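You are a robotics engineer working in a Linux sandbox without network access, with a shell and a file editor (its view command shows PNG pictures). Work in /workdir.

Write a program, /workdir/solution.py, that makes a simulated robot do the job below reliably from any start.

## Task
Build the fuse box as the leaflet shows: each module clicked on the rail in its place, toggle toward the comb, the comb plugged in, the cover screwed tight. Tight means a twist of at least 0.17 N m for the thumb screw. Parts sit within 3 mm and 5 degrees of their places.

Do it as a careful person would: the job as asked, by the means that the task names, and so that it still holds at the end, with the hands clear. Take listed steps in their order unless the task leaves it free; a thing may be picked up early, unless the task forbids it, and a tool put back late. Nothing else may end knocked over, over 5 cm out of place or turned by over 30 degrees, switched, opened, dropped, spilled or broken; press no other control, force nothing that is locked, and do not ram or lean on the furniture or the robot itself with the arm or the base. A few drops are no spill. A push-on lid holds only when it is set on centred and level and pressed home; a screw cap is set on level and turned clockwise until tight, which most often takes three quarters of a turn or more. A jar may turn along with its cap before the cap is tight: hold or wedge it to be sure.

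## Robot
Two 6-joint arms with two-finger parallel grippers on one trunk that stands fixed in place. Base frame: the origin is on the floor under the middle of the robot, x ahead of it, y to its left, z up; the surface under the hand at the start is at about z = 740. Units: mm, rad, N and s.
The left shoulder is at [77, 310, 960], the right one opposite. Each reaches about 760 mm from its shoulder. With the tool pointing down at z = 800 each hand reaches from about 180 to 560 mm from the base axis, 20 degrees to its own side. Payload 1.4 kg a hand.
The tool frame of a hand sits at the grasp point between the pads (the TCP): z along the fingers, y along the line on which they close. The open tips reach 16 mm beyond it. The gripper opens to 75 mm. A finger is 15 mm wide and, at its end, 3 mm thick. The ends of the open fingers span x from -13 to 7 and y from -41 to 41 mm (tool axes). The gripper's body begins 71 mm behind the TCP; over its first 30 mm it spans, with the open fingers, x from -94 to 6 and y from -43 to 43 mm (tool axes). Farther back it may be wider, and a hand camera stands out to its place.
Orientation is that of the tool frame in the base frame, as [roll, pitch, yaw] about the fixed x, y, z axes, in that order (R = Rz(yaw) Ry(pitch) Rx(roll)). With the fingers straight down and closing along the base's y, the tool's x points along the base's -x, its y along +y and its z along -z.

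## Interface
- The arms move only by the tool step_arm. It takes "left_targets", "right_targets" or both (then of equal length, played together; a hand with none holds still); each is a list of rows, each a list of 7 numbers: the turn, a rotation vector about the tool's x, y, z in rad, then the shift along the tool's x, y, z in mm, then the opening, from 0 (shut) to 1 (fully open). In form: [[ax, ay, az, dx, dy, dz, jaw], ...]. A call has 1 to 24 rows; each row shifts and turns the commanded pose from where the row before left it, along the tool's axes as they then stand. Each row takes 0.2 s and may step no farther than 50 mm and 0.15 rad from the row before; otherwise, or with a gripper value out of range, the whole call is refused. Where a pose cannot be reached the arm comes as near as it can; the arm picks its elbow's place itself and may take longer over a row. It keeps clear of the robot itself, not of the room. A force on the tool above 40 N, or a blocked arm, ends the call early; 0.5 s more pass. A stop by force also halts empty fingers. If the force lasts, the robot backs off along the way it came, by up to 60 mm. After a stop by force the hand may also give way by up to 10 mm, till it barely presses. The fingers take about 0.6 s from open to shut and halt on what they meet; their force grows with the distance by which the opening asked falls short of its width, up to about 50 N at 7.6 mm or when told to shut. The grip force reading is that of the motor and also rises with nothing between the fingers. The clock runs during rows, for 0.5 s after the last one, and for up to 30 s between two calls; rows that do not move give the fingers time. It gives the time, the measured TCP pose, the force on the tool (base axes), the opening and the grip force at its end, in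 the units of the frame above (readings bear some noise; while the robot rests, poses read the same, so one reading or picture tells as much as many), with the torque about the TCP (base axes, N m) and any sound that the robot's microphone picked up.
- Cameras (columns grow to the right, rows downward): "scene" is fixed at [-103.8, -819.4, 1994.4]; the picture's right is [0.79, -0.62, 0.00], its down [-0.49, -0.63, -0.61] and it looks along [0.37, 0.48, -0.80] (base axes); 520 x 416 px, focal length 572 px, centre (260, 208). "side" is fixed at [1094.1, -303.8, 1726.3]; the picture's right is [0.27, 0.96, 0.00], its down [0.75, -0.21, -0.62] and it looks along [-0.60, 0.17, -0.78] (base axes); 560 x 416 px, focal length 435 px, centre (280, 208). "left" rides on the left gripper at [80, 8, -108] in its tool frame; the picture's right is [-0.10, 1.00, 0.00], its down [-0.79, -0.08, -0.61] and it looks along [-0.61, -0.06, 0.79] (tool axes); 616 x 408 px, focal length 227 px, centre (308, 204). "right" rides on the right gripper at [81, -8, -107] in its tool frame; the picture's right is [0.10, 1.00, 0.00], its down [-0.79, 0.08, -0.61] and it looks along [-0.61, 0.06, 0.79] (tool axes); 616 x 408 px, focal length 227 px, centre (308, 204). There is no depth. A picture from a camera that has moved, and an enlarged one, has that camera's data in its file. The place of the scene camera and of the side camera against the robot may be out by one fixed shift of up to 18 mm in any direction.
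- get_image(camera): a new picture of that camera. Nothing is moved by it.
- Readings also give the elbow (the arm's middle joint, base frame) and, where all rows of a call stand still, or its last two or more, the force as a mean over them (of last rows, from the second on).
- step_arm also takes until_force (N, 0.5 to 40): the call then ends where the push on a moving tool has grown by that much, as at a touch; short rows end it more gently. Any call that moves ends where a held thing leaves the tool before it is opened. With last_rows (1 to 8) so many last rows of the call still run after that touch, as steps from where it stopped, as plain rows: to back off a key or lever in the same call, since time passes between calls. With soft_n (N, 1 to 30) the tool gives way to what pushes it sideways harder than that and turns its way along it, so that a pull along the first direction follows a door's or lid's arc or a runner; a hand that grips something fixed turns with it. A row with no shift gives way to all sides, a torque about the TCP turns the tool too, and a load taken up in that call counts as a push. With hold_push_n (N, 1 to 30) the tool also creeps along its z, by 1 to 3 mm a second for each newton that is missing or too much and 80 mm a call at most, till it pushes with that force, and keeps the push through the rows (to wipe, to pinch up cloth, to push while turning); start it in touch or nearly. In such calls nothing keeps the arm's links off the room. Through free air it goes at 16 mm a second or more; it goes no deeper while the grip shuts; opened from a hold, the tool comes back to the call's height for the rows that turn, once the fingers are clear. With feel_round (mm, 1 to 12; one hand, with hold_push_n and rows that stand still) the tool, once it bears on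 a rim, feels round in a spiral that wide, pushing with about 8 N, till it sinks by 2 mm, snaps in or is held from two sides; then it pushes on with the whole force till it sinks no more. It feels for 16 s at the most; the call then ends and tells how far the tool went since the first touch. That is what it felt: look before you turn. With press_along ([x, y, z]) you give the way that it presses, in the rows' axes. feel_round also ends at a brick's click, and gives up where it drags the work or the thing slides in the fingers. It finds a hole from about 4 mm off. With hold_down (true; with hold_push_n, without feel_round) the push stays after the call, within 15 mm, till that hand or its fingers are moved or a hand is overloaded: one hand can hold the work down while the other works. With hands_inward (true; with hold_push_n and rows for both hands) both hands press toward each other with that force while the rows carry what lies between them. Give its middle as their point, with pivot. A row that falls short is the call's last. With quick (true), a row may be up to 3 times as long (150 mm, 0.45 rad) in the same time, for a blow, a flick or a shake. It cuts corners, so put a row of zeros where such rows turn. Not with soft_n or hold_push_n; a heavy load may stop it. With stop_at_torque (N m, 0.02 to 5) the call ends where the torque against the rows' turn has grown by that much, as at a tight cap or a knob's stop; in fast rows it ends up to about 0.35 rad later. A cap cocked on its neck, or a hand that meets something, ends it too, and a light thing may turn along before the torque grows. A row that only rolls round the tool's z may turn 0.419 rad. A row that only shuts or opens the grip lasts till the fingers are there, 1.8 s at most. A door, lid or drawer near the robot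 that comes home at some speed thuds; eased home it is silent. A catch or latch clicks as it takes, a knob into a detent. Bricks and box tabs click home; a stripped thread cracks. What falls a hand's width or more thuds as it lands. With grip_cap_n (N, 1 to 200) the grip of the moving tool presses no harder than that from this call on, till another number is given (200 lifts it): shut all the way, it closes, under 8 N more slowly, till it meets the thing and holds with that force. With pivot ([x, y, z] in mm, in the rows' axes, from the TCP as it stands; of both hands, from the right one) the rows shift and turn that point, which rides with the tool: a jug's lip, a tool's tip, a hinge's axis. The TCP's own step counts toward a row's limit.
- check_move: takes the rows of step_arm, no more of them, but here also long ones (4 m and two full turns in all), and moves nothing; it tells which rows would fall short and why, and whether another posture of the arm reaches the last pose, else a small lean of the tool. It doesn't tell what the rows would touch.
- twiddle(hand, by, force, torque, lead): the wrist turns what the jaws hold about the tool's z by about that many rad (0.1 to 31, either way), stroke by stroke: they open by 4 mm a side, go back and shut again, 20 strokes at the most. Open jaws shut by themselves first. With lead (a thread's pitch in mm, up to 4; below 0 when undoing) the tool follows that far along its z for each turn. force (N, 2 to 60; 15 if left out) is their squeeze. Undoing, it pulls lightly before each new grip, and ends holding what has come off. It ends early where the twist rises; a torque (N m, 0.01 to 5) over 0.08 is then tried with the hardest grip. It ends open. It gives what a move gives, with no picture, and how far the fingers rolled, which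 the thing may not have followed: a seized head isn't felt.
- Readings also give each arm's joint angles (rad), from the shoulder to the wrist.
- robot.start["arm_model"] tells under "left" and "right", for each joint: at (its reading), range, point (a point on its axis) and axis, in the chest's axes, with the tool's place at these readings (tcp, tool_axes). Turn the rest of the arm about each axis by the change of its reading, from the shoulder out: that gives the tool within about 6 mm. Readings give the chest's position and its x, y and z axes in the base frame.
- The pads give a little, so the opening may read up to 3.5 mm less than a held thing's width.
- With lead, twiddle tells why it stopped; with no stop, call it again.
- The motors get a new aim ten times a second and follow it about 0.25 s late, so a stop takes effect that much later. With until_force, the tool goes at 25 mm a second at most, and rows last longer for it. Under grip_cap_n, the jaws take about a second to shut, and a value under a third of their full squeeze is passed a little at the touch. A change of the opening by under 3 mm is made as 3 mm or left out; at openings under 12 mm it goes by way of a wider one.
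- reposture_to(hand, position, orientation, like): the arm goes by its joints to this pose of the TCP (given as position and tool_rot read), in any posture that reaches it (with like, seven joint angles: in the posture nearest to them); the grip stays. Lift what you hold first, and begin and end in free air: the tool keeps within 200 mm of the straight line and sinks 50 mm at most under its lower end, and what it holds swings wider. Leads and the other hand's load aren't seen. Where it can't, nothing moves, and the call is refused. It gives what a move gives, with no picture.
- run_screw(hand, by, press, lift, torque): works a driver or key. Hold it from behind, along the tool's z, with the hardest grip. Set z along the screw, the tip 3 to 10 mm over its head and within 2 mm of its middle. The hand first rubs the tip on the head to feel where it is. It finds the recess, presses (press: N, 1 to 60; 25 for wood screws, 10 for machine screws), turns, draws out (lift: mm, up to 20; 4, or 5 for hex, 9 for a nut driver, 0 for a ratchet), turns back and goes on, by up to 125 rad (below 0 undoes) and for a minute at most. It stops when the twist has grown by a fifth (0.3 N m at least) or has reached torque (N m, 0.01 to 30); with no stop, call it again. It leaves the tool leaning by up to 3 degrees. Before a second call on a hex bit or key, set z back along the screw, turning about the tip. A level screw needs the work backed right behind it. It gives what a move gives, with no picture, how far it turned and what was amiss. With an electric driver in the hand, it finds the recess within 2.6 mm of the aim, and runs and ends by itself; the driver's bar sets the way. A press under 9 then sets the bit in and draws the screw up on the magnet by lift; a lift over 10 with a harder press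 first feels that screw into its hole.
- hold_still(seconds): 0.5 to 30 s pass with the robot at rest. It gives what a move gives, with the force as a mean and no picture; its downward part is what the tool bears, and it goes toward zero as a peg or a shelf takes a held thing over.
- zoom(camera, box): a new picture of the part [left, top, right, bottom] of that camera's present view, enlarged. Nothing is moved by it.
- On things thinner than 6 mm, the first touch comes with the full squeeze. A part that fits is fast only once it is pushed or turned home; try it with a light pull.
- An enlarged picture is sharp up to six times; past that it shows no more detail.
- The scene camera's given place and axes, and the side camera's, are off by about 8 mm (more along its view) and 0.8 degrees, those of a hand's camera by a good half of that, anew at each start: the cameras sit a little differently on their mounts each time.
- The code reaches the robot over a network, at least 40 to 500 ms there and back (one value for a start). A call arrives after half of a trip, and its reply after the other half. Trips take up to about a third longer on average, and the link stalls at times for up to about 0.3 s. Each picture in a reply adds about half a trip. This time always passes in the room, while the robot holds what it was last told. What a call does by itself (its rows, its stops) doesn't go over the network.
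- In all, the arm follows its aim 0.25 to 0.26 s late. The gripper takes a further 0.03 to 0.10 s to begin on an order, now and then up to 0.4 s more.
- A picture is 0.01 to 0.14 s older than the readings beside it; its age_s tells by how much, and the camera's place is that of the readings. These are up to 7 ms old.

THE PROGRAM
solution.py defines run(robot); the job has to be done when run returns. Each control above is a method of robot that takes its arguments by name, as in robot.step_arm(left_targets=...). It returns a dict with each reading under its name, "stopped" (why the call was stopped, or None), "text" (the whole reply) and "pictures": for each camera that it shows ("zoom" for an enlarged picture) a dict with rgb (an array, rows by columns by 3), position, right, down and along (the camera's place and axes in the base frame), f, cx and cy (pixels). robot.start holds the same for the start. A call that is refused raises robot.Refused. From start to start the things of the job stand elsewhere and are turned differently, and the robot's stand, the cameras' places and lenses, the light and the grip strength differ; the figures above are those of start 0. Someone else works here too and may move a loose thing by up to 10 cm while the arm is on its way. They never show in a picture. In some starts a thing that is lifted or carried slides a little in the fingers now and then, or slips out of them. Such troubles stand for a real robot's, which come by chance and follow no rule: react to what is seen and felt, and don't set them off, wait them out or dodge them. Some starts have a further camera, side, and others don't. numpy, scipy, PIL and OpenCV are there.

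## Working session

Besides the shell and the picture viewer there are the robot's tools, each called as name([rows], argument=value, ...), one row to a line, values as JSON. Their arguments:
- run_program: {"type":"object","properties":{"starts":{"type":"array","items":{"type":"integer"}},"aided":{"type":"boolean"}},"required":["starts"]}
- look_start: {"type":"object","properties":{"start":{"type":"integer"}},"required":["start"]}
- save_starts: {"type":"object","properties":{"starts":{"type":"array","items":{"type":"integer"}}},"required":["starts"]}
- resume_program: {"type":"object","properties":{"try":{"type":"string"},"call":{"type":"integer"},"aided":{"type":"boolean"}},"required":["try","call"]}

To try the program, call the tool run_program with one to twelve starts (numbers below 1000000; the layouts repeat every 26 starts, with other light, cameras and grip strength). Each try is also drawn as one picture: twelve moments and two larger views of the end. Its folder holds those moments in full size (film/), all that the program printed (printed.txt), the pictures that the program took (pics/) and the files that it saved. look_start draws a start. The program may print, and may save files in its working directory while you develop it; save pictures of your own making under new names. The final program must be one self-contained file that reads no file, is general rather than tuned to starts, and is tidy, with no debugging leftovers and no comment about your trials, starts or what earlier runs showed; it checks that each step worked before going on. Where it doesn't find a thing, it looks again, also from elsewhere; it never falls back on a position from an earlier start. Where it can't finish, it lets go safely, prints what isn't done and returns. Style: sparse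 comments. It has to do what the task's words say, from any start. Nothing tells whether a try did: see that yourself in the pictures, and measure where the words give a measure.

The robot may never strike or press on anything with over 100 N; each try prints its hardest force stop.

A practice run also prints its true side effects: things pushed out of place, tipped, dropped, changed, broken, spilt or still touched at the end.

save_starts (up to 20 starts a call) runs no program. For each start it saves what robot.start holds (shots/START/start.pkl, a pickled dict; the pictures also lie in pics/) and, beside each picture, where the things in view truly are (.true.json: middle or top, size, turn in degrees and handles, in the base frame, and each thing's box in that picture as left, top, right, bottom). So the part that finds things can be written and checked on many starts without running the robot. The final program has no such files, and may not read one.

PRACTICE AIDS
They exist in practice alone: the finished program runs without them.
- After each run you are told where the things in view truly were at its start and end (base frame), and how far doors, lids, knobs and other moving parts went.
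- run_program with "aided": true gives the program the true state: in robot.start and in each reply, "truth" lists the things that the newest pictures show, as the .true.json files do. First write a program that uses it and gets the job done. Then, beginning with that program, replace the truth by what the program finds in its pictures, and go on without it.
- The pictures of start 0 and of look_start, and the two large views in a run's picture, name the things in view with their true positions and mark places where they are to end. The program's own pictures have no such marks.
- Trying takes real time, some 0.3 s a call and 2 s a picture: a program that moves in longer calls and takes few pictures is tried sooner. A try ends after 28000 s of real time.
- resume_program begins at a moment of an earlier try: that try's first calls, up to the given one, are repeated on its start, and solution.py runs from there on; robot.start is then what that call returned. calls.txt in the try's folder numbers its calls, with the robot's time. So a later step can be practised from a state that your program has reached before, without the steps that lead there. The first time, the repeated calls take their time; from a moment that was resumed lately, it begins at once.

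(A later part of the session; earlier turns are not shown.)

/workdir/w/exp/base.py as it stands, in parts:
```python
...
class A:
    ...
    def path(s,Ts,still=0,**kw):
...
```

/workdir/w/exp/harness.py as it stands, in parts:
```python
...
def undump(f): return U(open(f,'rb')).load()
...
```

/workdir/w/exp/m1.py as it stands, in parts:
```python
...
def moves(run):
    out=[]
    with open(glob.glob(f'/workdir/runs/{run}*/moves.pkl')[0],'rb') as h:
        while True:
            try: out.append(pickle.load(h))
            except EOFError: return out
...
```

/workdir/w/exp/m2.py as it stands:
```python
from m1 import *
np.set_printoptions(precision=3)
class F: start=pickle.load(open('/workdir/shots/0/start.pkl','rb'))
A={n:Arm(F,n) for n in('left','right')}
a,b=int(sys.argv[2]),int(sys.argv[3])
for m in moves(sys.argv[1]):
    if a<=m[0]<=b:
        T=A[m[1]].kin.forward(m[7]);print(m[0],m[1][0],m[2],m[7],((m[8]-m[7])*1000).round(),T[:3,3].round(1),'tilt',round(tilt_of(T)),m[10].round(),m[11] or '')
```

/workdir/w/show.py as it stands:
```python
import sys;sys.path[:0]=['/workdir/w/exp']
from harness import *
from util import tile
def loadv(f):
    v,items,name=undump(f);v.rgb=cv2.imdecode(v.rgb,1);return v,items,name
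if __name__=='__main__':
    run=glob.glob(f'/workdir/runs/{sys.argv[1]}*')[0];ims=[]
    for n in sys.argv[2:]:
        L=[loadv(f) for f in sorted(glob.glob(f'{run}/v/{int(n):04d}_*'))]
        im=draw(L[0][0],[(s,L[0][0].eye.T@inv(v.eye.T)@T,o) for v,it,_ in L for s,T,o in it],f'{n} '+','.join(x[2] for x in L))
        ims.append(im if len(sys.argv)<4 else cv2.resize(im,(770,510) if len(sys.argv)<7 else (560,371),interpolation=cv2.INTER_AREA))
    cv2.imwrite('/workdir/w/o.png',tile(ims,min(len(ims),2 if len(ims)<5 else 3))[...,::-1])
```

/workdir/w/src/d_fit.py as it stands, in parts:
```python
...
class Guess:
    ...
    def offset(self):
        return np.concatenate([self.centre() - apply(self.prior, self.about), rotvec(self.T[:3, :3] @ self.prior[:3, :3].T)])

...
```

View /workdir/w/o.png

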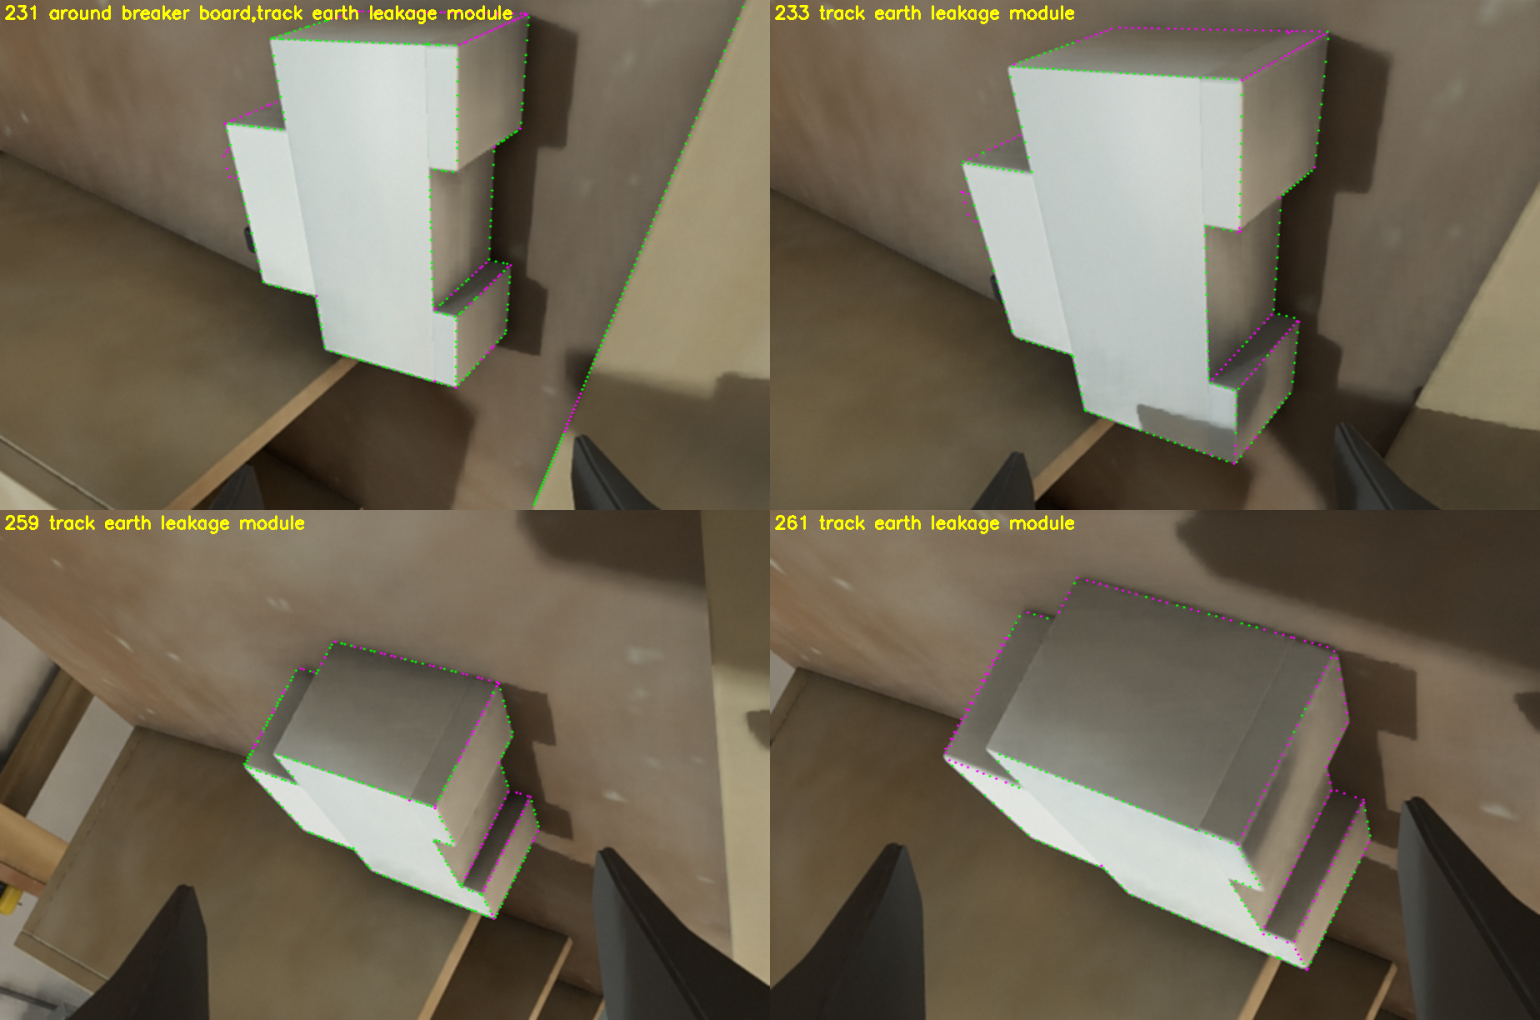

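```bash
cd /workdir/w/exp; cat m1.py | head -20; python3 - <<'E'
from m1 import *
np.set_printoptions(precision=3)
rows=[]
for d in sorted(glob.glob('/workdir/runs/0[34]*/moves.pkl')):
    r=d.split('/')[-2]
    try:
        for m in moves(r):
            if m[2] in('follow','trim') and not m[11]: rows.append(np.r_[m[7],m[8]-m[7]])
    except Exception as e: print(r,e)
A=np.array(rows);print(A.shape)
for lo in np.arange(-2.1,2.1,0.3):
    s=A[(A[:,5]>=lo)&(A[:,5]<lo+.3)]
    if not len(s): continue
    k=np.argsort(-s[:,3])[:4]
    print(round(lo,1),len(s),[(round(s[i,3],3),round(s[i,4],2),int(s[i,9]*1000)) for i in k])
for j in range(6):
    s=A[np.abs(A[:,6+j])>0.055];print('joint',j,len(s),'range',A[:,j].min().round(3),A[:,j].max().round(3))
    for x in s[::max(1,len(s)//6)][:6]: print('   ',x[:6],(x[6:]*1000).round())
E
cat p1.py pall.sh
```

```text
import sys;sys.path[:0]=['/workdir/w/exp']
from harness import *
def moves(run):
    out=[]
    with open(glob.glob(f'/workdir/runs/{run}*/moves.pkl')[0],'rb') as h:
        while True:
            try: out.append(pickle.load(h))
            except EOFError: return out
if __name__=='__main__':
    np.set_printoptions(precision=3)
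    M=moves('030_start2')
    for m in M[-8:]: print(m[0],m[1],m[2],m[7],m[8]-m[7])
    class F: start=pickle.load(open('/workdir/shots/0/start.pkl','rb'))
    a=Arm(F,'right');print(a.kin.low,a.kin.high,a.kin.sign);print(F.start['arm_model']['right']['range'])
    print(a.kin.forward(M[-1][7]))
(12431, 12)
-2.1 134 [(np.float64(-0.075), np.float64(-0.06), 8), (np.float64(-0.095), np.float64(-0.04), 12), (np.float64(-0.105), np.float64(-0.04), 8), (np.float64(-0.129), np.float64(-0.01), 18)]
-1.8 1219 [(np.float64(-0.091), np.float64(0.01), 31), (np.float64(-0.126), np.float64(0.01), 20), (np.float64(-0.164), np.float64(0.05), 21), (np.float64(-0.253), np.float64(0.01), -2)]
-1.5 738 [(np.float64(-0.039), np.float64(-0.0), 0), (np.float64(-0.052), np.float64(0.0), 4), (np.float64(-0.074), np.float64(-0.0), 8), (np.float64(-0.074), np.float64(-0.0), 8)]
-1.2 598 [(np.float64(-0.167), np.float64(-0.0), -11), (np.float64(-0.167), np.float64(-0.0), -11), (np.float64(-0.174), np.float64(-0.02), 8), (np.float64(-0.189), np.float64(-0.03), -11)]
-0.9 3358 [(np.float64(-0.047), np.float64(-0.0), -2), (np.float64(-0.047), np.float64(0.02), 8), (np.float64(-0.048), np.float64(0.11), 4), (np.float64(-0.05), np.float64(0.13), 7)]
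-0.6 1498 [(np.float64(-0.052), np.float64(-0.01), 12), (np.float64(-0.054), np.float64(-0.01), 14), (np.float64(-0.054), np.float64(-0.01), 14), (np.float64(-0.056), np.float64(0.01), 17)]
-0.3 869 [(np.float64(-0.049), np.float64(-0.01), 8), (np.float64(-0.049), np.float64(-0.0), 7), (np.float64(-0.049), np.float64(-0.01), 10), (np.float64(-0.05), np.float64(-0.01), 11)]
0.0 801 [(np.float64(-0.053), np.float64(-0.02), 13), (np.float64(-0.054), np.float64(-0.02), 15), (np.float64(-0.056), np.float64(-0.01), 17), (np.float64(-0.057), np.float64(-0.03), 14)]
0.3 478 [(np.float64(-0.039), np.float64(-0.14), 0), (np.float64(-0.04), np.float64(-0.16), 0), (np.float64(-0.042), np.float64(-0.16), 2), (np.float64(-0.042), np.float64(-0.16), 3)]
0.6 852 [(np.float64(-0.057), np.float64(-0.03), 18), (np.float64(-0.059), np.float64(-0.01), 20), (np.float64(-0.062), np.float64(-0.01), 23), (np.float64(-0.067), np.float64(-0.01), 27)]
0.9 297 [(np.float64(-0.136), np.float64(-0.04), 10), (np.float64(-0.143), np.float64(-0.02), 15), (np.float64(-0.143), np.float64(-0.02), 15), (np.float64(-0.197), np.float64(-0.01), -16)]
1.2 242 [(np.float64(-0.26), np.float64(0.0), -9), (np.float64(-0.261), np.float64(-0.01), -5), (np.float64(-0.262), np.float64(0.16), 9), (np.float64(-0.262), np.float64(-0.0), -3)]
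1.5 1160 [(np.float64(-0.102), np.float64(-0.01), 4), (np.float64(-0.102), np.float64(-0.01), 4), (np.float64(-0.145), np.float64(-0.0), 11), (np.float64(-0.158), np.float64(-0.01), 26)]
1.8 187 [(np.float64(-0.067), np.float64(-0.26), -24), (np.float64(-0.075), np.float64(-0.25), 3), (np.float64(-0.078), np.float64(-0.26), 6), (np.float64(-0.079), np.float64(-0.25), 7)]
joint 0 0 range -1.323 1.283
joint 1 290 range -0.623 1.386
    [ 0.846  0.527  0.171 -1.096  0.332  0.72 ] [ -2. -61. -12.   7.  10.   7.]
    [-0.801  0.588  0.062 -0.613 -0.018 -0.716] [-12. -63. -15.  35.  10. -19.]
    [-0.809  0.614  0.005 -0.548  0.008 -0.698] [ -1. -63. -13.  11.   4. -33.]
    [ 0.25   1.133 -0.506 -1.311 -0.563 -0.388] [ -1. -58. -23.  -3. -11.   0.]
    [-0.66   0.51   0.126 -0.593 -0.013 -0.579] [ -5. -57.  44. -18.  -4. -26.]
    [-0.681  0.488  0.157 -0.605 -0.013 -0.815] [ -6. -62.  54. -24.  -6. -28.]
joint 2 25 range -1.131 1.215
    [-0.04   1.223 -0.847 -0.922 -0.04   1.438] [ -2. -27. -59.  34.  -3.  -1.]
    [-0.998  0.921 -0.871 -0.157 -0.04  -0.672] [  1.  30. -62.  69.   1.   5.]
    [-0.617  0.511  0.109 -0.551  0.003 -0.656] [  1. -75.  85. -85. -33. -69.]
    [-0.412  0.391  0.249 -0.53   0.024  1.817] [  26.  -31.   96. -114.  -38. -124.]
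    [-0.677  0.379  0.318 -0.633  0.024 -1.574] [  16.  -83.   83.  -73.  -56. -148.]
    [-0.566  0.589 -0.036 -0.447  0.046 -0.052] [  20.  -67.  108. -104.  -54. -164.]
joint 3 93 range -3.102 -0.039
    [-1.081 -0.211  0.991 -1.878  0.555 -1.909] [-13. -28.  13. -68.  30. -14.]
    [-0.996  0.94  -0.89  -0.163 -0.04  -0.672] [  1.  18. -13.  63.   4.   1.]
    [-0.991  0.934 -0.908 -0.159 -0.042 -0.669] [  3. -31.  -8.  62.  -2.  -1.]
    [-0.997  0.951 -0.925 -0.161 -0.044 -0.669] [-9. 12.  2. 75.  3. -1.]
    [-1.     0.932 -0.897 -0.157 -0.044 -0.671] [ -7. -14. -12.  59.   1. -11.]
    [-0.412  0.391  0.249 -0.53   0.024  1.817] [  26.  -31.   96. -114.  -38. -124.]
joint 4 16 range -1.409 1.364
    [ 0.651  0.735  0.039 -0.87   0.084  0.99 ] [ 22. -31.  16.  -7.  58. -26.]
    [ 0.833  0.644  0.213 -0.967  0.063  0.798] [ 23. -33.  12. -15.  55. -29.]
    [ 0.457  0.321  0.389 -0.712 -0.056 -1.702] [ 24. -23.  21. -10.  58. -20.]
    [ 1.028  0.596  0.293 -1.016  0.033  0.595] [ 25. -21.   1. -14.  57. -31.]
    [-0.623  0.515  0.118 -0.564  0.03  -0.6  ] [   4.  -77.   78.  -77.  -61. -124.]
    [-0.553  0.581  0.019 -0.48   0.036 -0.105] [  15.  -50.   70.  -98.  -67. -121.]
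joint 5 73 range -2.045 2.026
    [ 0.463  0.312  0.406 -0.735 -0.013 -1.651] [  1. -20.  -0.  11.  13. -59.]
    [ 0.473  0.327  0.377 -0.71  -0.046 -1.597] [ -12.  -34.   29.  -19.   16. -131.]
    [-0.642  0.497  0.128 -0.654 -0.029 -0.289] [-14. -23.  13.  -4.   1. -72.]
    [-0.402  0.392  0.277 -0.59   0.016  1.749] [ 21. -46.  36. -44. -12. -75.]
    [-0.626  0.503  0.144 -0.597  0.017 -0.649] [  1. -51.  46. -43. -49. -76.]
    [-0.584  0.557  0.018 -0.508  0.037 -0.206] [   9.  -90.  132. -116.  -69. -167.]
from t4 import *
from g_plan import *
np.set_printoptions(precision=0)
def world(s,seed=None):
    r=Fake();r.start=load(s);S=Scene(r);T=truth(s);rng=np.random.default_rng(seed)
    def get(n): return [t for t in T if t['name']==n]
    def put(th,t,R):
        yaw=t['yaw']*DEG if seed is None or th in [S.box]+S.boards+S.breakers else rng.uniform(0,7)
        th.T=th.resting(rot(Z*yaw)@R,t['centre']);th.T[2,3]+=(S.ground(apply(th.T,th.shape.skin)).max()-740)*(th in S.parts)
    put(S.box,get('fuse box')[0],np.eye(3))
    for th in S.boards:
        if get(th.name): put(th,get(th.name)[0],np.eye(3))
    if S.boards[1].T is None: S.boards[1].T=pose([*get('fuse box cover')[0]['centre'][:2]+np.array([0,70]),740],S.box.T[:3,:3])
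    for th,n in zip(S.bars,('neutral bar','earth bar')): t=get(n)[0];put(th,t,th.rests[t['tilt']>50])
    put(S.module,get('earth leakage module')[0],S.module.rests[rng.integers(2) if seed else s%2])
    L=get('rail breaker');mx=np.mean([u['centre'][0] for u in L]);L.sort(key=lambda t:(t['centre'][0]>mx,t['centre'][1]))
    for th,k in zip(S.breakers,(2,1,5,0,4,3)): put(th,L[k],np.eye(3))
    t=get('busbar comb')[0];put(S.comb,t,S.comb.rests[1 if t['tilt']<20 else 2 if t['tilt']>120 else 0])
    put(S.cover,get('fuse box cover')[0],np.eye(3))
    for th,t in zip(S.screws,get('thumb screw')): put(th,t,th.rests[{0:0,180:1,90:3}[t['tilt']]])
    return S
def show(P,th,c):
    if c is None: return 'NONE'
    tb=P.grasps(th);T=th.T;o=''
    for arm,g,tool,Q,kind in c:
        k=angle_between(tool[:3,1],(T@tb.G[g])[:3,1])/DEG
        o+=f'{arm.name[0].upper()}w{tb.width[g]:.0f}t{angle_between(tool[:3,2],-Z)/DEG:.0f}'+(f'k{k:.0f}' if k>1 else '')+f'>{kind[0]}{angle_between((Q@tb.G[g])[:3,2],-Z)/DEG:.0f} ';T=Q
    return o.strip()
if __name__=='__main__':
  tables={}
  for s in [int(x) for x in sys.argv[1:]]:
    S=world(s);P=Planner(S);P.tables=tables;y=S.box.T[1,3];S.box.T=pose([335,np.clip(y+100,0,30),740],rot(Z*-90*DEG));t0=time.time();o=[]
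    for th in S.parts:
        if clearance([(th.shape,th.T)],[(BOX,S.box.T)])<15: th.T=shift(*(sorted([Q[:3,3] for Q in P.stands(th,None)],key=lambda p:np.linalg.norm(p-th.middle))[0]-th.middle)[:2])@th.T
    for th in S.parts:
        t1=time.time();c=P.chain(th);r=show(P,th,c);th.seated=True
        if c is None or (th is S.cover and len(c)>1) or len(c)>2 and th is not S.module or time.time()-t1>3: o.append(f'{th.name[:3]+th.name[-3:]}[{r}]'+(f'{time.time()-t1:.0f}s' if time.time()-t1>3 else ''))
    print(s,*o,round(time.time()-t0),flush=True)
  print({len(t.G) for t in tables.values()})
export OMP_NUM_THREADS=1; timeout 570 python $1 0 1 2 3 4 5 6 7 8 9 10 11 12 > a.log 2>&1 & timeout 570 python $1 13 14 15 16 17 18 19 20 21 22 23 24 25 > b.log 2>&1; wait; cat a.log b.log
```

```bash
cd /workdir/w/exp; python3 - <<'E'
from m1 import *
np.set_printoptions(precision=3)
for s in (0,1,2,3,4,5,6,7,9,13):
    f=sorted(glob.glob(f'/workdir/runs/042_start{s}/state*.pkl'),key=os.path.getmtime)[-1]
    J,_=undump(f);M=moves(f'042_start{s}')
    for a in J.arms:
        A=np.array([m[7] for m in M if m[1]==a.name]);print(s,a.name[0],a.offset,'j4 max',A[:,3].max().round(3),(A[:,3].max()+a.offset[3]).round(3),'min',A[:,3].min().round(2))
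E
cd /workdir; awk -F'[][]' '$2>=1100 && $2<=1345' runs/042_start9/log.txt | grep -v "reversal\|held cover"| cut -c1-150 | head -70
```

```text
0 l [ 0.004  0.013 -0.005  0.012  0.027 -0.059] j4 max -0.061 -0.049 min -1.91
0 r [ 0.001 -0.001  0.014 -0.023  0.006 -0.064] j4 max -0.075 -0.097 min -1.24
1 l [ 0.021  0.016  0.003  0.033 -0.028 -0.066] j4 max -0.063 -0.03 min -1.6
1 r [-0.002  0.004  0.008  0.006 -0.001  0.011] j4 max -0.102 -0.095 min -1.6
2 l [-0.024  0.019 -0.011  0.019  0.032 -0.04 ] j4 max -0.061 -0.042 min -3.1
2 r [-0.017  0.019 -0.005  0.051  0.01   0.025] j4 max -0.145 -0.094 min -1.32
3 l [-0.007  0.003  0.    -0.009 -0.015  0.015] j4 max -0.137 -0.147 min -1.32
3 r [-0.032  0.001  0.006  0.031  0.025 -0.051] j4 max -0.147 -0.116 min -1.28
4 l [ 0.01   0.028 -0.014  0.074  0.042  0.018] j4 max -0.145 -0.071 min -1.4
4 r [ 0.012 -0.009  0.024  0.016 -0.001 -0.061] j4 max -0.157 -0.141 min -1.5
5 l [-0.033  0.001  0.    -0.043  0.    -0.029] j4 max -0.052 -0.096 min -1.76
5 r [-0.033  0.017 -0.001  0.045 -0.024  0.007] j4 max -0.099 -0.054 min -1.25
6 l [-0.006  0.013 -0.01  -0.027  0.002  0.014] j4 max -0.066 -0.093 min -2.91
6 r [-0.013 -0.003  0.008 -0.026  0.002  0.005] j4 max -0.14 -0.166 min -2.77
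7 l [ 0.034  0.004  0.012 -0.009 -0.036  0.033] j4 max -0.056 -0.065 min -1.89
7 r [-0.007 -0.003  0.009 -0.039 -0.005 -0.049] j4 max -0.114 -0.154 min -1.55
9 l [ 0.     0.008 -0.001 -0.032  0.013  0.085] j4 max -0.047 -0.079 min -1.63
9 r [-0.03  -0.002  0.022 -0.027  0.038 -0.005] j4 max -0.057 -0.084 min -1.93
13 l [-0.033  0.004 -0.006 -0.043  0.014 -0.037] j4 max -0.063 -0.106 min -1.6
13 r [-0.036  0.008  0.014  0.018  0.007 -0.043] j4 max -0.102 -0.083 min -1.6
[1100] around breaker board 0.39 104 0.02 [-7.4 -4.5 -2.6]
[1100] track cover 0.54 [-26.3 -22.2 -12.6] z 737.1
[1100] chain cover ['left 6.2 fit']
[1103] around breaker board 0.44 113 0.27 [-4.  -0.4 -1.4]
[1103] track cover 0.54 [-0.7 -0.3 -0.1] z 736.6
[1105] track cover 0.55 [-0.4 -5.4  0.2] z 736.7
[1108] at grasp [ 1.1  1.  -0.6 -0.1  0.   0.2]
[1109] closed cover 5.6 of 6.2
[1112] chain cover ['left 6.2 fit']
[1118] under cover 0.35 327 57.4 [-0.1  0.3 -0.  -0.1  0.   0.1] [ 2.1  1.1  0.1  0.1 -0.4  0.3]
[1124] under cover 0.31 299 56.0 [-0.  -0.1  0.  -0.  -0.  -0. ] [ 1.2  0.6  0.1  0.3 -0.3  0. ]
[1124] aligned 56 [ 0.9 -0.9 -0.5 -0.3 -0.1  0.2]
[1133] under cover 0.29 202 82.8 [-0.1 -0.1  0.1 -0.2 -0.   0. ] [ 0.6  2.8  1.2  0.8 -0.5 -0. ]
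[1133] TROUBLE Trying again: the box was not seen under the cover.
[1133] == STATE trouble t 1563.9 cpu 160.59 wall 1981.58
[1148] box right 0.48 off [3.8 0.5 0.2] [ 2.6  7.1 -4.8] surprise 1.7
[1148] chain cover ['left 6.2 fit']
[1156] under cover 0.37 323 56.0 [-0.  -0.  -0.1  0.1 -0.   0. ] [ 1.9  1.9  0.7  0.2 -0.4  0.2]
[1160] under cover 0.32 308 64.6 [ 0.   0.6 -0.   0.  -0.  -0. ] [ 2.   2.3  0.9  0.5 -0.3  0.1]
[1160] aligned 56 [0.9 0.2 0.  0.2 0.1 0.1]
[1169] under cover 0.3 212 73.2 [-0.  -0.1 -0.2  0.1 -0.   0. ] [ 1.3  3.1 -0.3  0.1  0.2  0. ]
[1169] TROUBLE Trying again: the box was not seen under the cover.
[1169] == STATE trouble t 1635.9 cpu 168.41 wall 2088.49
[1183] box right 0.46 off [ 2.4  0.2 -0.1] [ 1.4  7.9 -2.8] surprise 1.3
[1183] chain cover ['left 6.2 fit']
[1191] under cover 0.38 353 56.0 [ 0.   0.  -0.1  0.   0.   0. ] [ 2.2  0.9  0.9  0.1 -0.5  0.1]
[1197] under cover 0.33 320 65.0 [-0.  -0.  -0.2  0.  -0.   0. ] [ 1.6  2.3  1.2  0.4 -0.5  0. ]
[1197] aligned 56 [ 0.7 -3.1 -1.3 -0.4 -0.2  0.1]
[1206] under cover 0.3 210 79.2 [-0.1 -0.  -0.1  0.1 -0.  -0. ] [ 0.6  1.7  1.2  0.3  0.1 -0.4]
[1206] aligned 18 [ 3.3 -1.5 -0.7 -0.4 -1.1  0.4]
[1212] under cover 0.33 204 80.6 [ 0.  -0.2 -0.   0.  -0.   0. ] [ 0.6  1.6  1.3  0.8  0.  -0.5]
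[1212] aligned 18 [ 0.9 -2.3 -0.1 -1.2 -0.4  0.3]
[1218] under cover 0.32 212 73.0 [-0.  0.  0. -0. -0.  0.] [ 0.8  1.9  1.1  0.2  0.2 -0.3]
[1218] aligned 18 [ 1.3 -1.7  1.  -0.4 -0.8 -0.2]
[1224] under cover 0.32 204 81.4 [ 0.  -0.  -0.1 -0.   0.   0. ] [ 0.7  2.   0.9  0.8  0.1 -0.5]
[1224] aligned 18 [ 1.1 -2.2 -0.8 -1.2  0.1  0.4]
[1230] under cover 0.31 224 83.4 [-0.  -0.1 -0.1  0.1 -0.   0. ] [ 0.   1.7  0.7  0.3 -0.8  0. ]
[1230] aligned 7.0 [ 2.  -0.6  3.8  0.3  0.7 -0.5]
[1236] under cover 0.31 217 116.4 [-0.   0.1  0.1 -0.   0.2 -0.1] [ 1.   0.8  0.5  0.2  0.2 -0.3]
[1236] aligned 7.0 [ 1.5 -0.1  4.3  0.7  0.   0.3]
[1242] under cover 0.31 211 85.4 [-0.1 -0.1 -0.   0.  -0.1 -0. ] [ 1.   0.9  0.4  0.2  0.3 -0.3]
[1242] aligned 7.0 [ 0.8 -0.2  4.2  0.7  0.4  0.1]
[1248] under cover 0.3 210 101.4 [-0.1 -0.1 -0.   0.  -0.1 -0. ] [ 1.2  1.2 -0.5  0.3  0.3 -0.3]
[1248] aligned 7.0 [ 0.6 -0.3  4.   0.6  0.6  0. ]
[1249]   dip [0. 0. 0.] [ 1.5 -1.4 14.2  0.3  0.3  0. ] [-2.8  3.7  1.9]
[1250]   feed 11.73 [ 2.2 -2.2 13.8 -0.3 -0.2  0. ] [ 11.1 -11.5   1.4]
[1251]   feed 9.23 [ 2.7 -2.8 13.5 -0.7 -0.5  0. ] [ 10.2 -11.8   2. ]
[1252]   feed 6.73 [ 2.5 -2.5 11.9 -0.6 -0.5  0. ] [ 4.5 -5.   8.1]
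[1253]   press 3 [ 1.2 -3.4  8.7 -0.9 -0.2  0. ] [ 3.5 -2.6  8.8]
[1254]   press 6 [-0.3 -4.1  8.4 -1.   0.1  0.1] [0.2 2.1 9.8]
[1257] under cover 0.34 218 98.0 [-0.1 -0.1 -0.1  0.1 -0.1 -0. ] [-0.8 -0.2 -0.5  0.3 -0.2 -0.8]
[1257]   stuck [-0.7 -4.1  8.9 -3.7  2.5  0.1]
[1264] under cover 0.32 208 92.2 [-0.  -0.1 -0.1  0.1 -0.1  0. ] [ 0.3  0.3 -0.1  0.4  0.3 -0.4]
[1264] aligned 7.0 [ 1.8 -1.5  4.3 -0.6 -2.1 -0.2]
[1270] under cover 0.32 211 93.2 [-0.   0.5 -0.  -0.  -0.1  0. ] [ 0.6  0.4  0.2  0.5  0.2 -0.4]
[1270] aligned 7.0 [ 0.2 -1.9  2.5 -1.4 -0.6 -0.1]
[1276] under cover 0.32 218 91.0 [-0.   0.   0.1 -0.   0.   0. ] [ 0.9  0.4  0.4  0.4  0.3 -0.3]
[1276] aligned 7.0 [ 0.3 -2.   2.6 -1.4 -0.7 -0.2]
[1282] under cover 0.32 210 95.4 [ 0.  -0.1 -0.  -0.   0.   0. ] [ 1.2  0.8  0.6  0.5  0.4 -0.3]
[1282] aligned 7.0 [ 0.5 -1.9  2.8 -1.2 -0.8 -0.3]
[1283]   dip [0. 0. 0.] [ 0.9 -2.6 12.6 -1.4 -0.9 -0.3] [-7.8 10.9  0.2]
[1284]   feed 10.07 [ 0.9 -2.5 12.6 -1.  -0.8 -0.1] [ 2.5 -2.7  6.4]
[1285]   feed 7.57 [ 0.9 -2.6 12.6 -0.8 -0.6 -0.1] [-2.2  3.6  4.8]
[1286]   press 3 [ 0.2 -2.  10.1 -0.7 -0.5 -0.1] [ 3.5 -2.2  9.9]
[1287]   press 6 [ 0.6 -2.5 10.1 -0.8 -0.6 -0.1] [-3.3  6.7  9.3]
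[1290] under cover 0.32 214 99.0 [-0.  -0.  -0.2  0.1 -0.  -0. ] [ 0.9  0.7 -0.5  0.4  0.3 -0.3]
[1290]   stuck [-0.4 -3.2 11.7 -1.9  0.6 -0.5]
[1297] under cover 0.33 206 96.2 [-0.1 -0.1 -0.1  0.  -0.1  0. ] [ 1.7 -0.1  0.3  0.4  0.2 -0.3]
[1297] aligned 7.0 [-0.5 -1.8  3.3  0.2 -0.1  0.2]
[1303] under cover 0.31 203 86.4 [-0.   0.2 -0.  -0.   0.   0. ] [ 1.3  0.4  0.7  0.5  0.2 -0.4]
```

```bash
cd /workdir; awk -F'[][]' '$2>=1303 && $2<=1345' runs/042_start9/log.txt | grep -v "reversal\|held cover"| cut -c1-150; awk -F'[][]' '$2>=1040 && $2<=1100' runs/042_start9/log.txt | grep -v "reversal"| cut -c1-150; ls runs/042_start9/v | awk '$1>="1115" && $1<="1260"' | grep sight | tr '\n' ' '; python3 w/show.py 042_start9 1118 1133 1248 1257
```

```text
[1303] under cover 0.31 203 86.4 [-0.   0.2 -0.  -0.   0.   0. ] [ 1.3  0.4  0.7  0.5  0.2 -0.4]
[1303] aligned 7.0 [-0.4 -1.9  2.6 -0.2  0.3  0.1]
[1309] under cover 0.33 208 96.2 [-0.  -0.1 -0.  -0.   0.   0. ] [ 1.1  0.5 -0.7  0.5  0.3 -0.3]
[1309] aligned 7.0 [-0.3 -1.9  2.6 -0.5  0.   0.1]
[1315] under cover 0.3 208 96.0 [ 0.  -0.   0.1 -0.   0.   0. ] [ 1.4  0.1  0.4  0.5  0.2 -0.4]
[1315] TROUBLE Trying again: the box was not seen under the cover.
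[1315] == STATE trouble t 1834.4 cpu 205.62 wall 2594.34
[1318] blocked [-2.  -3.  12.8] [-5.1  6.7 -4.6]
[1325] blocked [ 0.2  0.3 10. ] [ 7.3 -6.8 -0.7]
[1335] box right 0.39 off [0.9 1.1 2.7] [ 9.  -8.6 -0.5] surprise 0.6
[1337] box right 0.4 off [-0.6  2.  -0. ] [ 9.7 13.3 -1.4] surprise 1.5
[1338] inspect comb 0.0 [0. 0. 0. 0. 0. 0.]
[1338] TROUBLE Trying again: the comb does not sit in its place.
[1338] == STATE trouble t 1879.8 cpu 212.37 wall 2655.06
[1344] box right 0.41 off [0.5 1.1 2.6] [  9.5 -19.1   3. ] surprise 1.0
[1040] held comb 0.46 0.5 [0. 0. 0. 0. 0. 0.]
[1040] aligned 8.5 [ 0.5 -1.  -0.6  0.   0.1 -0.1]
[1043] box left 0.5 off [-0.6  0.7  0.2] [ 1.3  4.  -0.9] surprise 0.5
[1044] held comb 0.44 0.47 [0. 0. 0. 0. 0. 0.]
[1044] aligned 8.5 [-0.1 -0.6 -0.5  0.1  0.1  0.3]
[1045]   dip [0. 0. 0.] [-0.4 -0.3  6.   0.3  0.2  0.3] [-4.6  6.8  1. ]
[1046]   feed 3.55 [ 0.9 -0.5 -1.  -0.  -0.3  0.2] [ 5.5 -7.9  0.6]
[1047]   feed 1.05 [ 1.  -0.6 -0.7 -0.  -0.3  0.1] [-0.5  2.  -0.7]
[1048]   feed -1.45 [ 0.8 -0.3 -3.4 -0.1 -0.3  0.1] [ 1.7 -4.4  1. ]
[1049]   feed -3.95 [ 0.9 -0.5 -3.1 -0.1 -0.3  0.1] [-1.4  3.4  2.3]
[1050]   press 5 [ 0.7 -0.1 -3.4 -0.  -0.3  0.1] [-1.4  2.4  7.5]
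[1051]   press 10 [ 0.7 -0.2 -3.9 -0.  -0.3  0.1] [-1.1  1.6 12.7]
[1058] box left 0.5 off [-0.8  0.1 -0.3] [ 0.9  4.1 -1.3] surprise 0.4
[1059] inspect comb 0.37 [ 1.5  0.1  0.6  1.   1.1 -0.2]
[1059] == STATE comb t 1427.3 cpu 144.43 wall 1824.82
[1059] chain cover ['right 6.2 stand', 'left 6.2 fit']
[1064] around cover board 0.2 192 0.04 [  3.8 -11.7  -2.5]
[1064] track cover 0.4 [-9.   5.4 -2.3] z 749.1
[1066] track cover 0.57 [ 0.9 -3.3 -0.4] z 750.0
[1072] at grasp [-0.8  0.8 -0.2  0.5 -0.   0.4]
[1073] closed cover 5.8 of 6.2
[1076] held cover 0.17 0.58 [-0.5  1.5 -0.5 -1.3 -1.8  0.1]
[1076] chain cover ['right 6.2 stand', 'left 6.2 fit']
[1082] held cover 0.58 0.76 [ 3.5 -0.4 -0.2  0.2  2.  -0.3]
[1088] set down cover 11.1 [ -1.2  -1.8 -11.1  -0.6   0.6  -0.1]
[1094] track cover 0.42 [22.5 47.1 -7.3] z 742.7
[1094] chain cover ['left 6.2 fit']
[1100] around breaker board 0.39 104 0.02 [-7.4 -4.5 -2.6]
[1100] track cover 0.54 [-26.3 -22.2 -12.6] z 737.1
[1100] chain cover ['left 6.2 fit']
1118_sight.pkl 1124_sight.pkl 1133_sight.pkl 1156_sight.pkl 1160_sight.pkl 1169_sight.pkl 1191_sight.pkl 1197_sight.pkl 1206_sight.pkl 1212_sight.pkl 1218_sight.pkl 1224_sight.pkl 1230_sight.pkl 1236_sight.pkl 1242_sight.pkl 1248_sight.pkl 1257_sight.pkl 
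```

View /workdir/w/o.png

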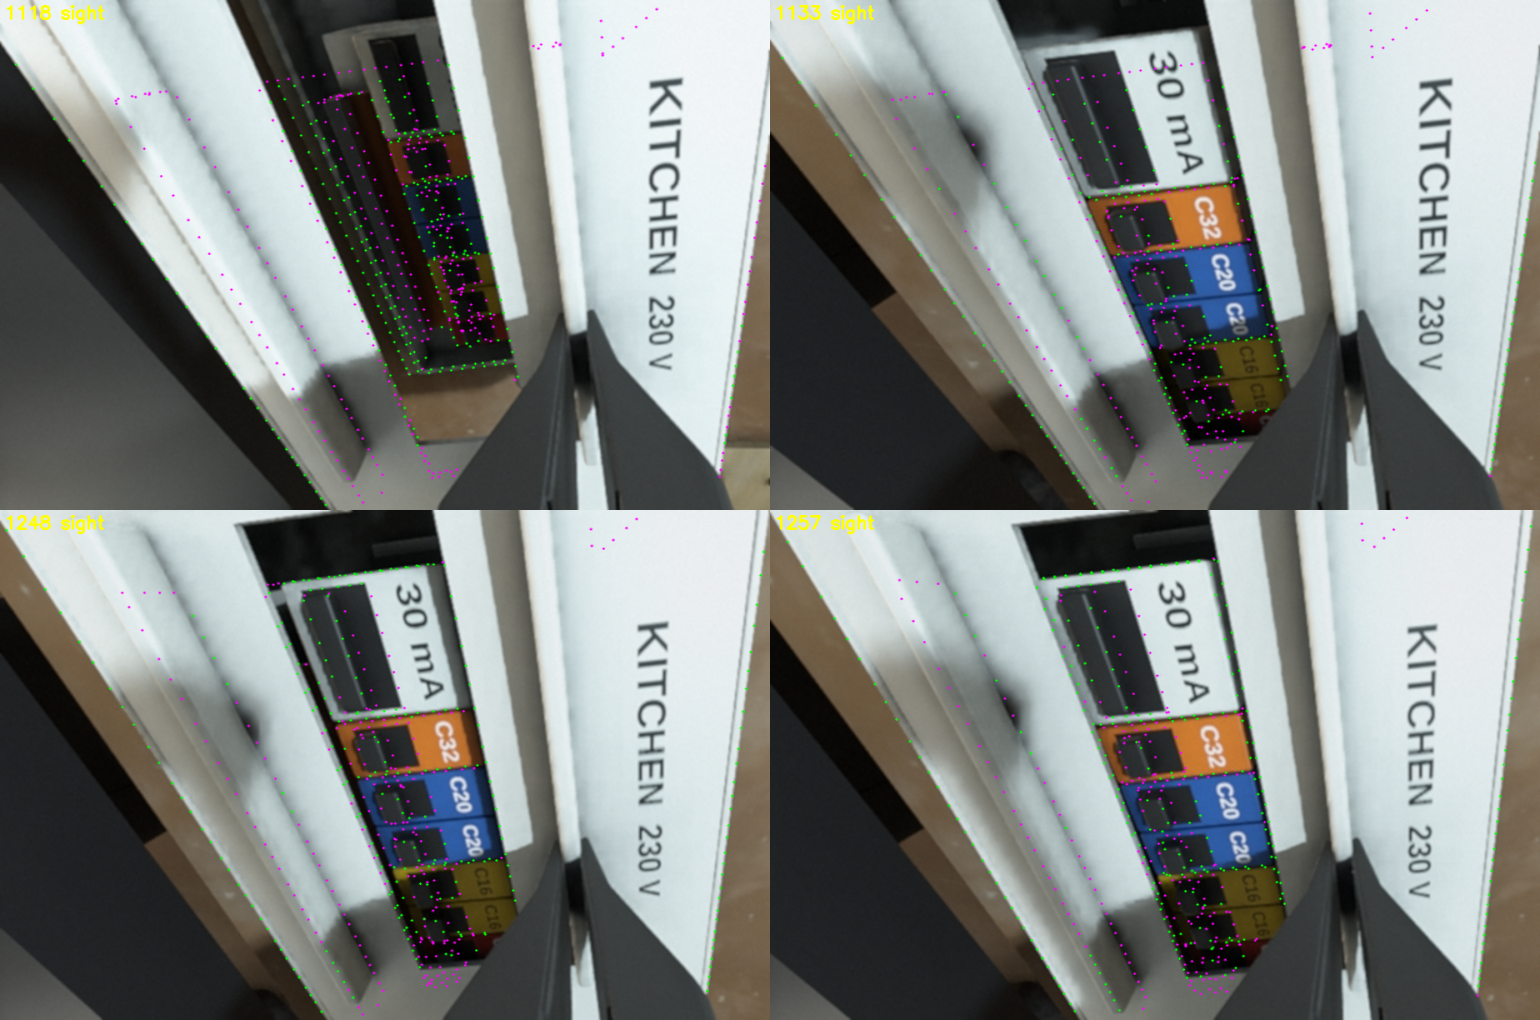

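```bash
cd /workdir; python3 w/show.py 042_start9 1064 1066 1082 1094 1100 1105; cd w/exp; python3 m2.py 042_start9 1083 1093 | cut -c1-150
```

```text
1083 r follow [ 1.133  1.239 -0.887 -1.321  0.199  0.157] [  6.   7.  16. -87.  20.  -2.] [329.6 338.3 847.1] tilt 56 [1. 1. 2.] 
1084 r follow [ 1.131  1.247 -0.837 -1.435  0.206  0.147] [  2.  16.  12. -68.  21.  -6.] [332.5 345.2 840.3] tilt 59 [1. 2. 4.] 
1085 r trim [ 1.131  1.249 -0.834 -1.445  0.204  0.15 ] [  1.  26. -18. -46.   5.  15.] [333.6 345.8 839.8] tilt 60 [-2. -2.  2.] 
1086 r trim [ 1.131  1.256 -0.838 -1.452  0.204  0.16 ] [  0.  26. -12. -42.   3.   8.] [334.3 346.6 837.6] tilt 60 [ -6. -10.   3.] 
1087 r trim [ 1.13   1.256 -0.836 -1.452  0.204  0.162] [  1.  30. -18. -25.   3. -19.] [334.7 346.1 837.2] tilt 60 [-2. -3.  1.] 
1088 r follow [ 1.13   1.255 -0.821 -1.475  0.204  0.157] [  1.  35.   9. -49.   5. -19.] [335.4 346.6 835.6] tilt 60 [-0.  1.  5.] 
1089 r relax [ 1.129  1.253 -0.822 -1.475  0.204  0.159] [  1.  -8. -15. -27.   3.  -4.] [335.7 346.8 837.2] tilt 60 [ 2.  6. -2.] 
1090 r grip [ 1.13   1.254 -0.825 -1.473  0.204  0.159] [  0.  -9. -12. -28.   3.  -5.] [335.7 347.  837.3] tilt 60 [-0.  1. -1.] 
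1091 r release [ 1.13   1.254 -0.825 -1.472  0.204  0.159] [  0.  -9. -12. -29.   3.  -5.] [335.7 347.1 837.6] tilt 60 [-1. -2. -2.] 
1092 r follow [ 1.118  1.167 -0.635 -1.561  0.216  0.161] [ -8. -40.  12. -18.  12.  11.] [333.8 329.7 831.5] tilt 60 [ 7. 16. -4.] 
1093 r follow [ 1.104  1.045 -0.421 -1.644  0.229  0.163] [ -6. -34.   8. -16.  12.  14.] [330.2 305.1 836.5] tilt 59 [ 6. 14. -2.] 
```

View /workdir/w/o.png

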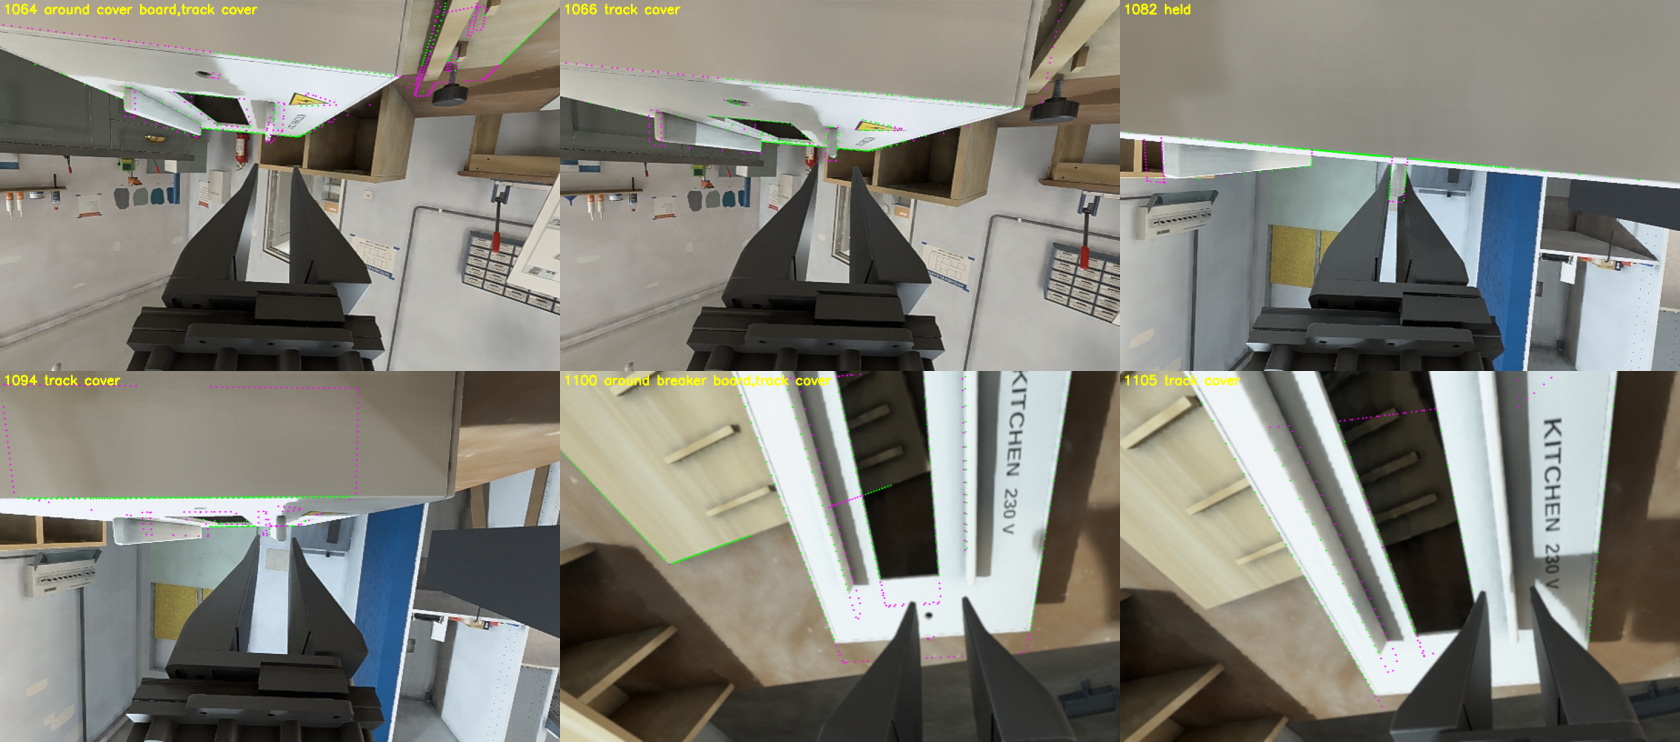

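```bash
cd /workdir; awk -F'[][]' '$2>=925 && $2<=1075' runs/042_start13/log.txt | grep -v "reversal\|box [lr]\|firm"| cut -c1-130 | head -60; grep "inspect thumb" runs/042_start*/log.txt | cut -c10-120
```

```text
[928] inspect cover 0.72 [ 0.6  0.9  0.6  1.1 -0.4  0.1]
[928] == STATE cover t 1590.5 cpu 137.47 wall 1943.4
[928] chain thumb screw None
[931] track thumb screw 0.57 [-2.9 -4.1 -0.4] z 739.5
[931] chain thumb screw ['right 4.4 air', 'left 24.4 fit']
[934] track thumb screw 0.56 [-0.5 -1.1  0.6] z 740.6
[936] track thumb screw 0.54 [-1.   1.  -0.6] z 740.1
[942] at grasp [ 1.9 -0.2  1.6 -0.1 -0.1 -0.1]
[943] closed thumb screw 3.5 of 4.4
[946] held thumb screw 0.08 0.54 [-8.6  0.   5.8  0.  -0.1 -0.6]
[946] chain thumb screw None
[946] put down thumb screw [ 323.5 -282.1  770.7] 45.15
[961] TROUBLE Trying again: found no way to go on with the thumb screw.
[961] == STATE trouble t 1689.1 cpu 167.65 wall 2055.61
[975] detect thumb screw 0.32 (array([ 332. , -268.3,  755.2]), array([-0., -0., -1.]))
[982] detect thumb screw 0.37 (array([ 332.5, -267.1,  755.2]), array([-0.,  0., -1.]))
[990] detect thumb screw 0.41 (array([ 332. , -272.4,  747.1]), array([ 0., -0.,  1.]))
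[990] chain thumb screw ['right 24.4 fit']
[993] track thumb screw 0.52 [-0.8 -0.4 -3.2] z 728.8
[995] track thumb screw 0.48 [ 1.1  1.  -3.6] z 725.2
[999] at grasp [-0.8  0.5 -0.6 -0.2  0.3  0.1]
[1000] closed thumb screw 23.5 of 24.4
[1003] held thumb screw 0.22 0.38 [-3.5  0.7  5.5 -0.4 -0.8 -0.2]
[1003] chain thumb screw ['right 24.4 fit']
[1007] held thumb screw 0.48 0.52 [0. 0. 0. 0. 0. 0.]
[1009] held thumb screw 0.47 0.51 [0. 0. 0. 0. 0. 0.]
[1016] held thumb screw 0.43 0.47 [0. 0. 0. 0. 0. 0.]
[1016] aligned 14.0 [-0.4  0.2 -0.4 -0.4  0.1 -0. ]
[1017]   dip [0. 0. 0.] [-1.2 -1.1 14.2 -0.5  0.1 -0. ] [-1.3 -1.6  2.4]
[1018]   feed 11.68 [-2.5 -1.8  8.9 -0.4  0.3  0. ] [ 8.1 13.9  0.5]
[1019]   feed 9.18 [-1.7 -0.5  8.7 -0.2  0.2  0. ] [2.4 5.1 1.6]
[1020]   feed 6.68 [-1.8 -0.5  6.2 -0.2  0.2  0. ] [3.2 7.1 1.1]
[1021]   feed 4.18 [-2.3 -1.5  2.5 -0.3  0.3  0. ] [4.6 8.  1.7]
[1022]   feed 1.68 [-0.7  1.4  2.   0.3 -0.1  0. ] [0.  1.9 1.6]
[1023]   feed -0.82 [-1.2  0.5  0.6  0.1  0.1  0. ] [0.  0.5 2.5]
[1024]   feed -3.32 [-1.4  0.1 -1.4  0.   0.1  0. ] [0.6 0.7 2.1]
[1025]   press 4 [-2.9 -1.6 -5.7 -0.3  0.4  0. ] [-1.5 -1.8  6.3]
[1038] inspect thumb screw 0.68 [-0.8 -0.7 -2.5  1.9  1.2  0.3]
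[1048] stroke 0 [ 8. 10.] 10.0 [-0.6  0.6 -0.7]
[1055] stroke 1 [13. 16.] 10.0 [-0.7 -0.1 -0.9]
[1061] stroke 2 [8. 4.] 10.0 [ 0.  -1.1  1.3]
[1067] stroke 3 [ 7. 10.] 10.0 [-0.7 -2.2  1.5]
[1074] stroke 4 [10.  7.] 10.0 [ 0.2 -0.9  0.6]
start0/log.txt:[985] inspect thumb screw 0.63 [0.5 0.2 4.9 0.9 2.  0.3]
start0/log.txt:[1077] inspect thumb screw 0.63 [ 0.7  0.3 -0.   1.3  1.7 -0.2]
start0/log.txt:[1125] inspect thumb screw 0.69 [ 0.4 -0.   4.  -1.2  2.2 -0.2]
start0/log.txt:[1230] inspect thumb screw 0.65 [ 0.3 -0.1 -0.6 -0.2  2.1 -0. ]
start1/log.txt:[1288] inspect thumb screw 0.66 [0.6 0.4 5.1 0.7 2.3 0.2]
start1/log.txt:[1379] inspect thumb screw 0.61 [-0.1  0.9 -0.   0.7  1.2  0.6]
start1/log.txt:[1436] inspect thumb screw 0.68 [-0.   0.2  4.5 -1.3  1.6 -0.2]
start1/log.txt:[1534] inspect thumb screw 0.67 [-0.3 -0.2 -0.  -1.2  2.6 -0.1]
start13/log.txt:[1038] inspect thumb screw 0.68 [-0.8 -0.7 -2.5  1.9  1.2  0.3]
start13/log.txt:[1335] inspect thumb screw 0.48 [-0.2 -1.1  2.7  1.5 -0.7  0.3]
start13/log.txt:[1618] inspect thumb screw 0.66 [-0.3 -1.3 -1.9  2.1  1.7  0. ]
start13/log.txt:[1915] inspect thumb screw 0.63 [-1.4 -3.  -1.6  3.4  1.   0.2]
start13/log.txt:[2201] inspect thumb screw 0.06 [ 0.2  0.1 -0.2  0.1  0.4  0. ]
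start13/log.txt:[2282] inspect thumb screw 0.69 [ 0.6  1.  -3.4  0.4  1.8  0.1]
start13/log.txt:[2567] inspect thumb screw 0.41 [-1.6 -2.4  4.1  3.  -1.6 -0.2]
start5/log.txt:[988] inspect thumb screw 0.57 [ 0.   0.7  4.9  0.5  2.  -0. ]
start5/log.txt:[1079] inspect thumb screw 0.62 [-0.2  0.5  1.9  0.7  2.4  0.4]
start5/log.txt:[1130] inspect thumb screw 0.63 [-0.4  0.8  1.   0.8  2.2  0.3]
start5/log.txt:[1157] inspect thumb screw 0.57 [-0.5  0.5 -0.6  0.4  0.9  0. ]
start5/log.txt:[1201] inspect thumb screw 0.6 [-0.3  0.1  4.5 -1.5  1.2 -0.1]
start5/log.txt:[1298] inspect thumb screw 0.53 [-0.5 -0.2  0.7  0.5  0.7  0.1]
start6/log.txt:[1233] inspect thumb screw 0.63 [ 0.2 -0.2  4.7  0.2  2.  -0.1]
start6/log.txt:[1327] inspect thumb screw 0.59 [ 0.   0.   0.8 -1.3  1.8  0.1]
start6/log.txt:[1402] inspect thumb screw 0.66 [-0.2 -0.4  4.7 -0.9  1.8  0.1]
start6/log.txt:[1492] inspect thumb screw 0.6 [-0.7 -0.7  0.7 -1.3  1.   0.4]
start7/log.txt:[1393] inspect thumb screw 0.68 [-0.1 -0.2  5.2  1.4  1.2  0. ]
start7/log.txt:[1497] inspect thumb screw 0.63 [ 0.1  0.6  2.1  1.7  2.7 -0.3]
start7/log.txt:[1543] inspect thumb screw 0.66 [-0.  -0.6  5.2 -0.3  1.8  0.1]
start7/log.txt:[1641] inspect thumb screw 0.69 [-0.1 -0.4  0.7  0.6  1.5  0.3]
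```

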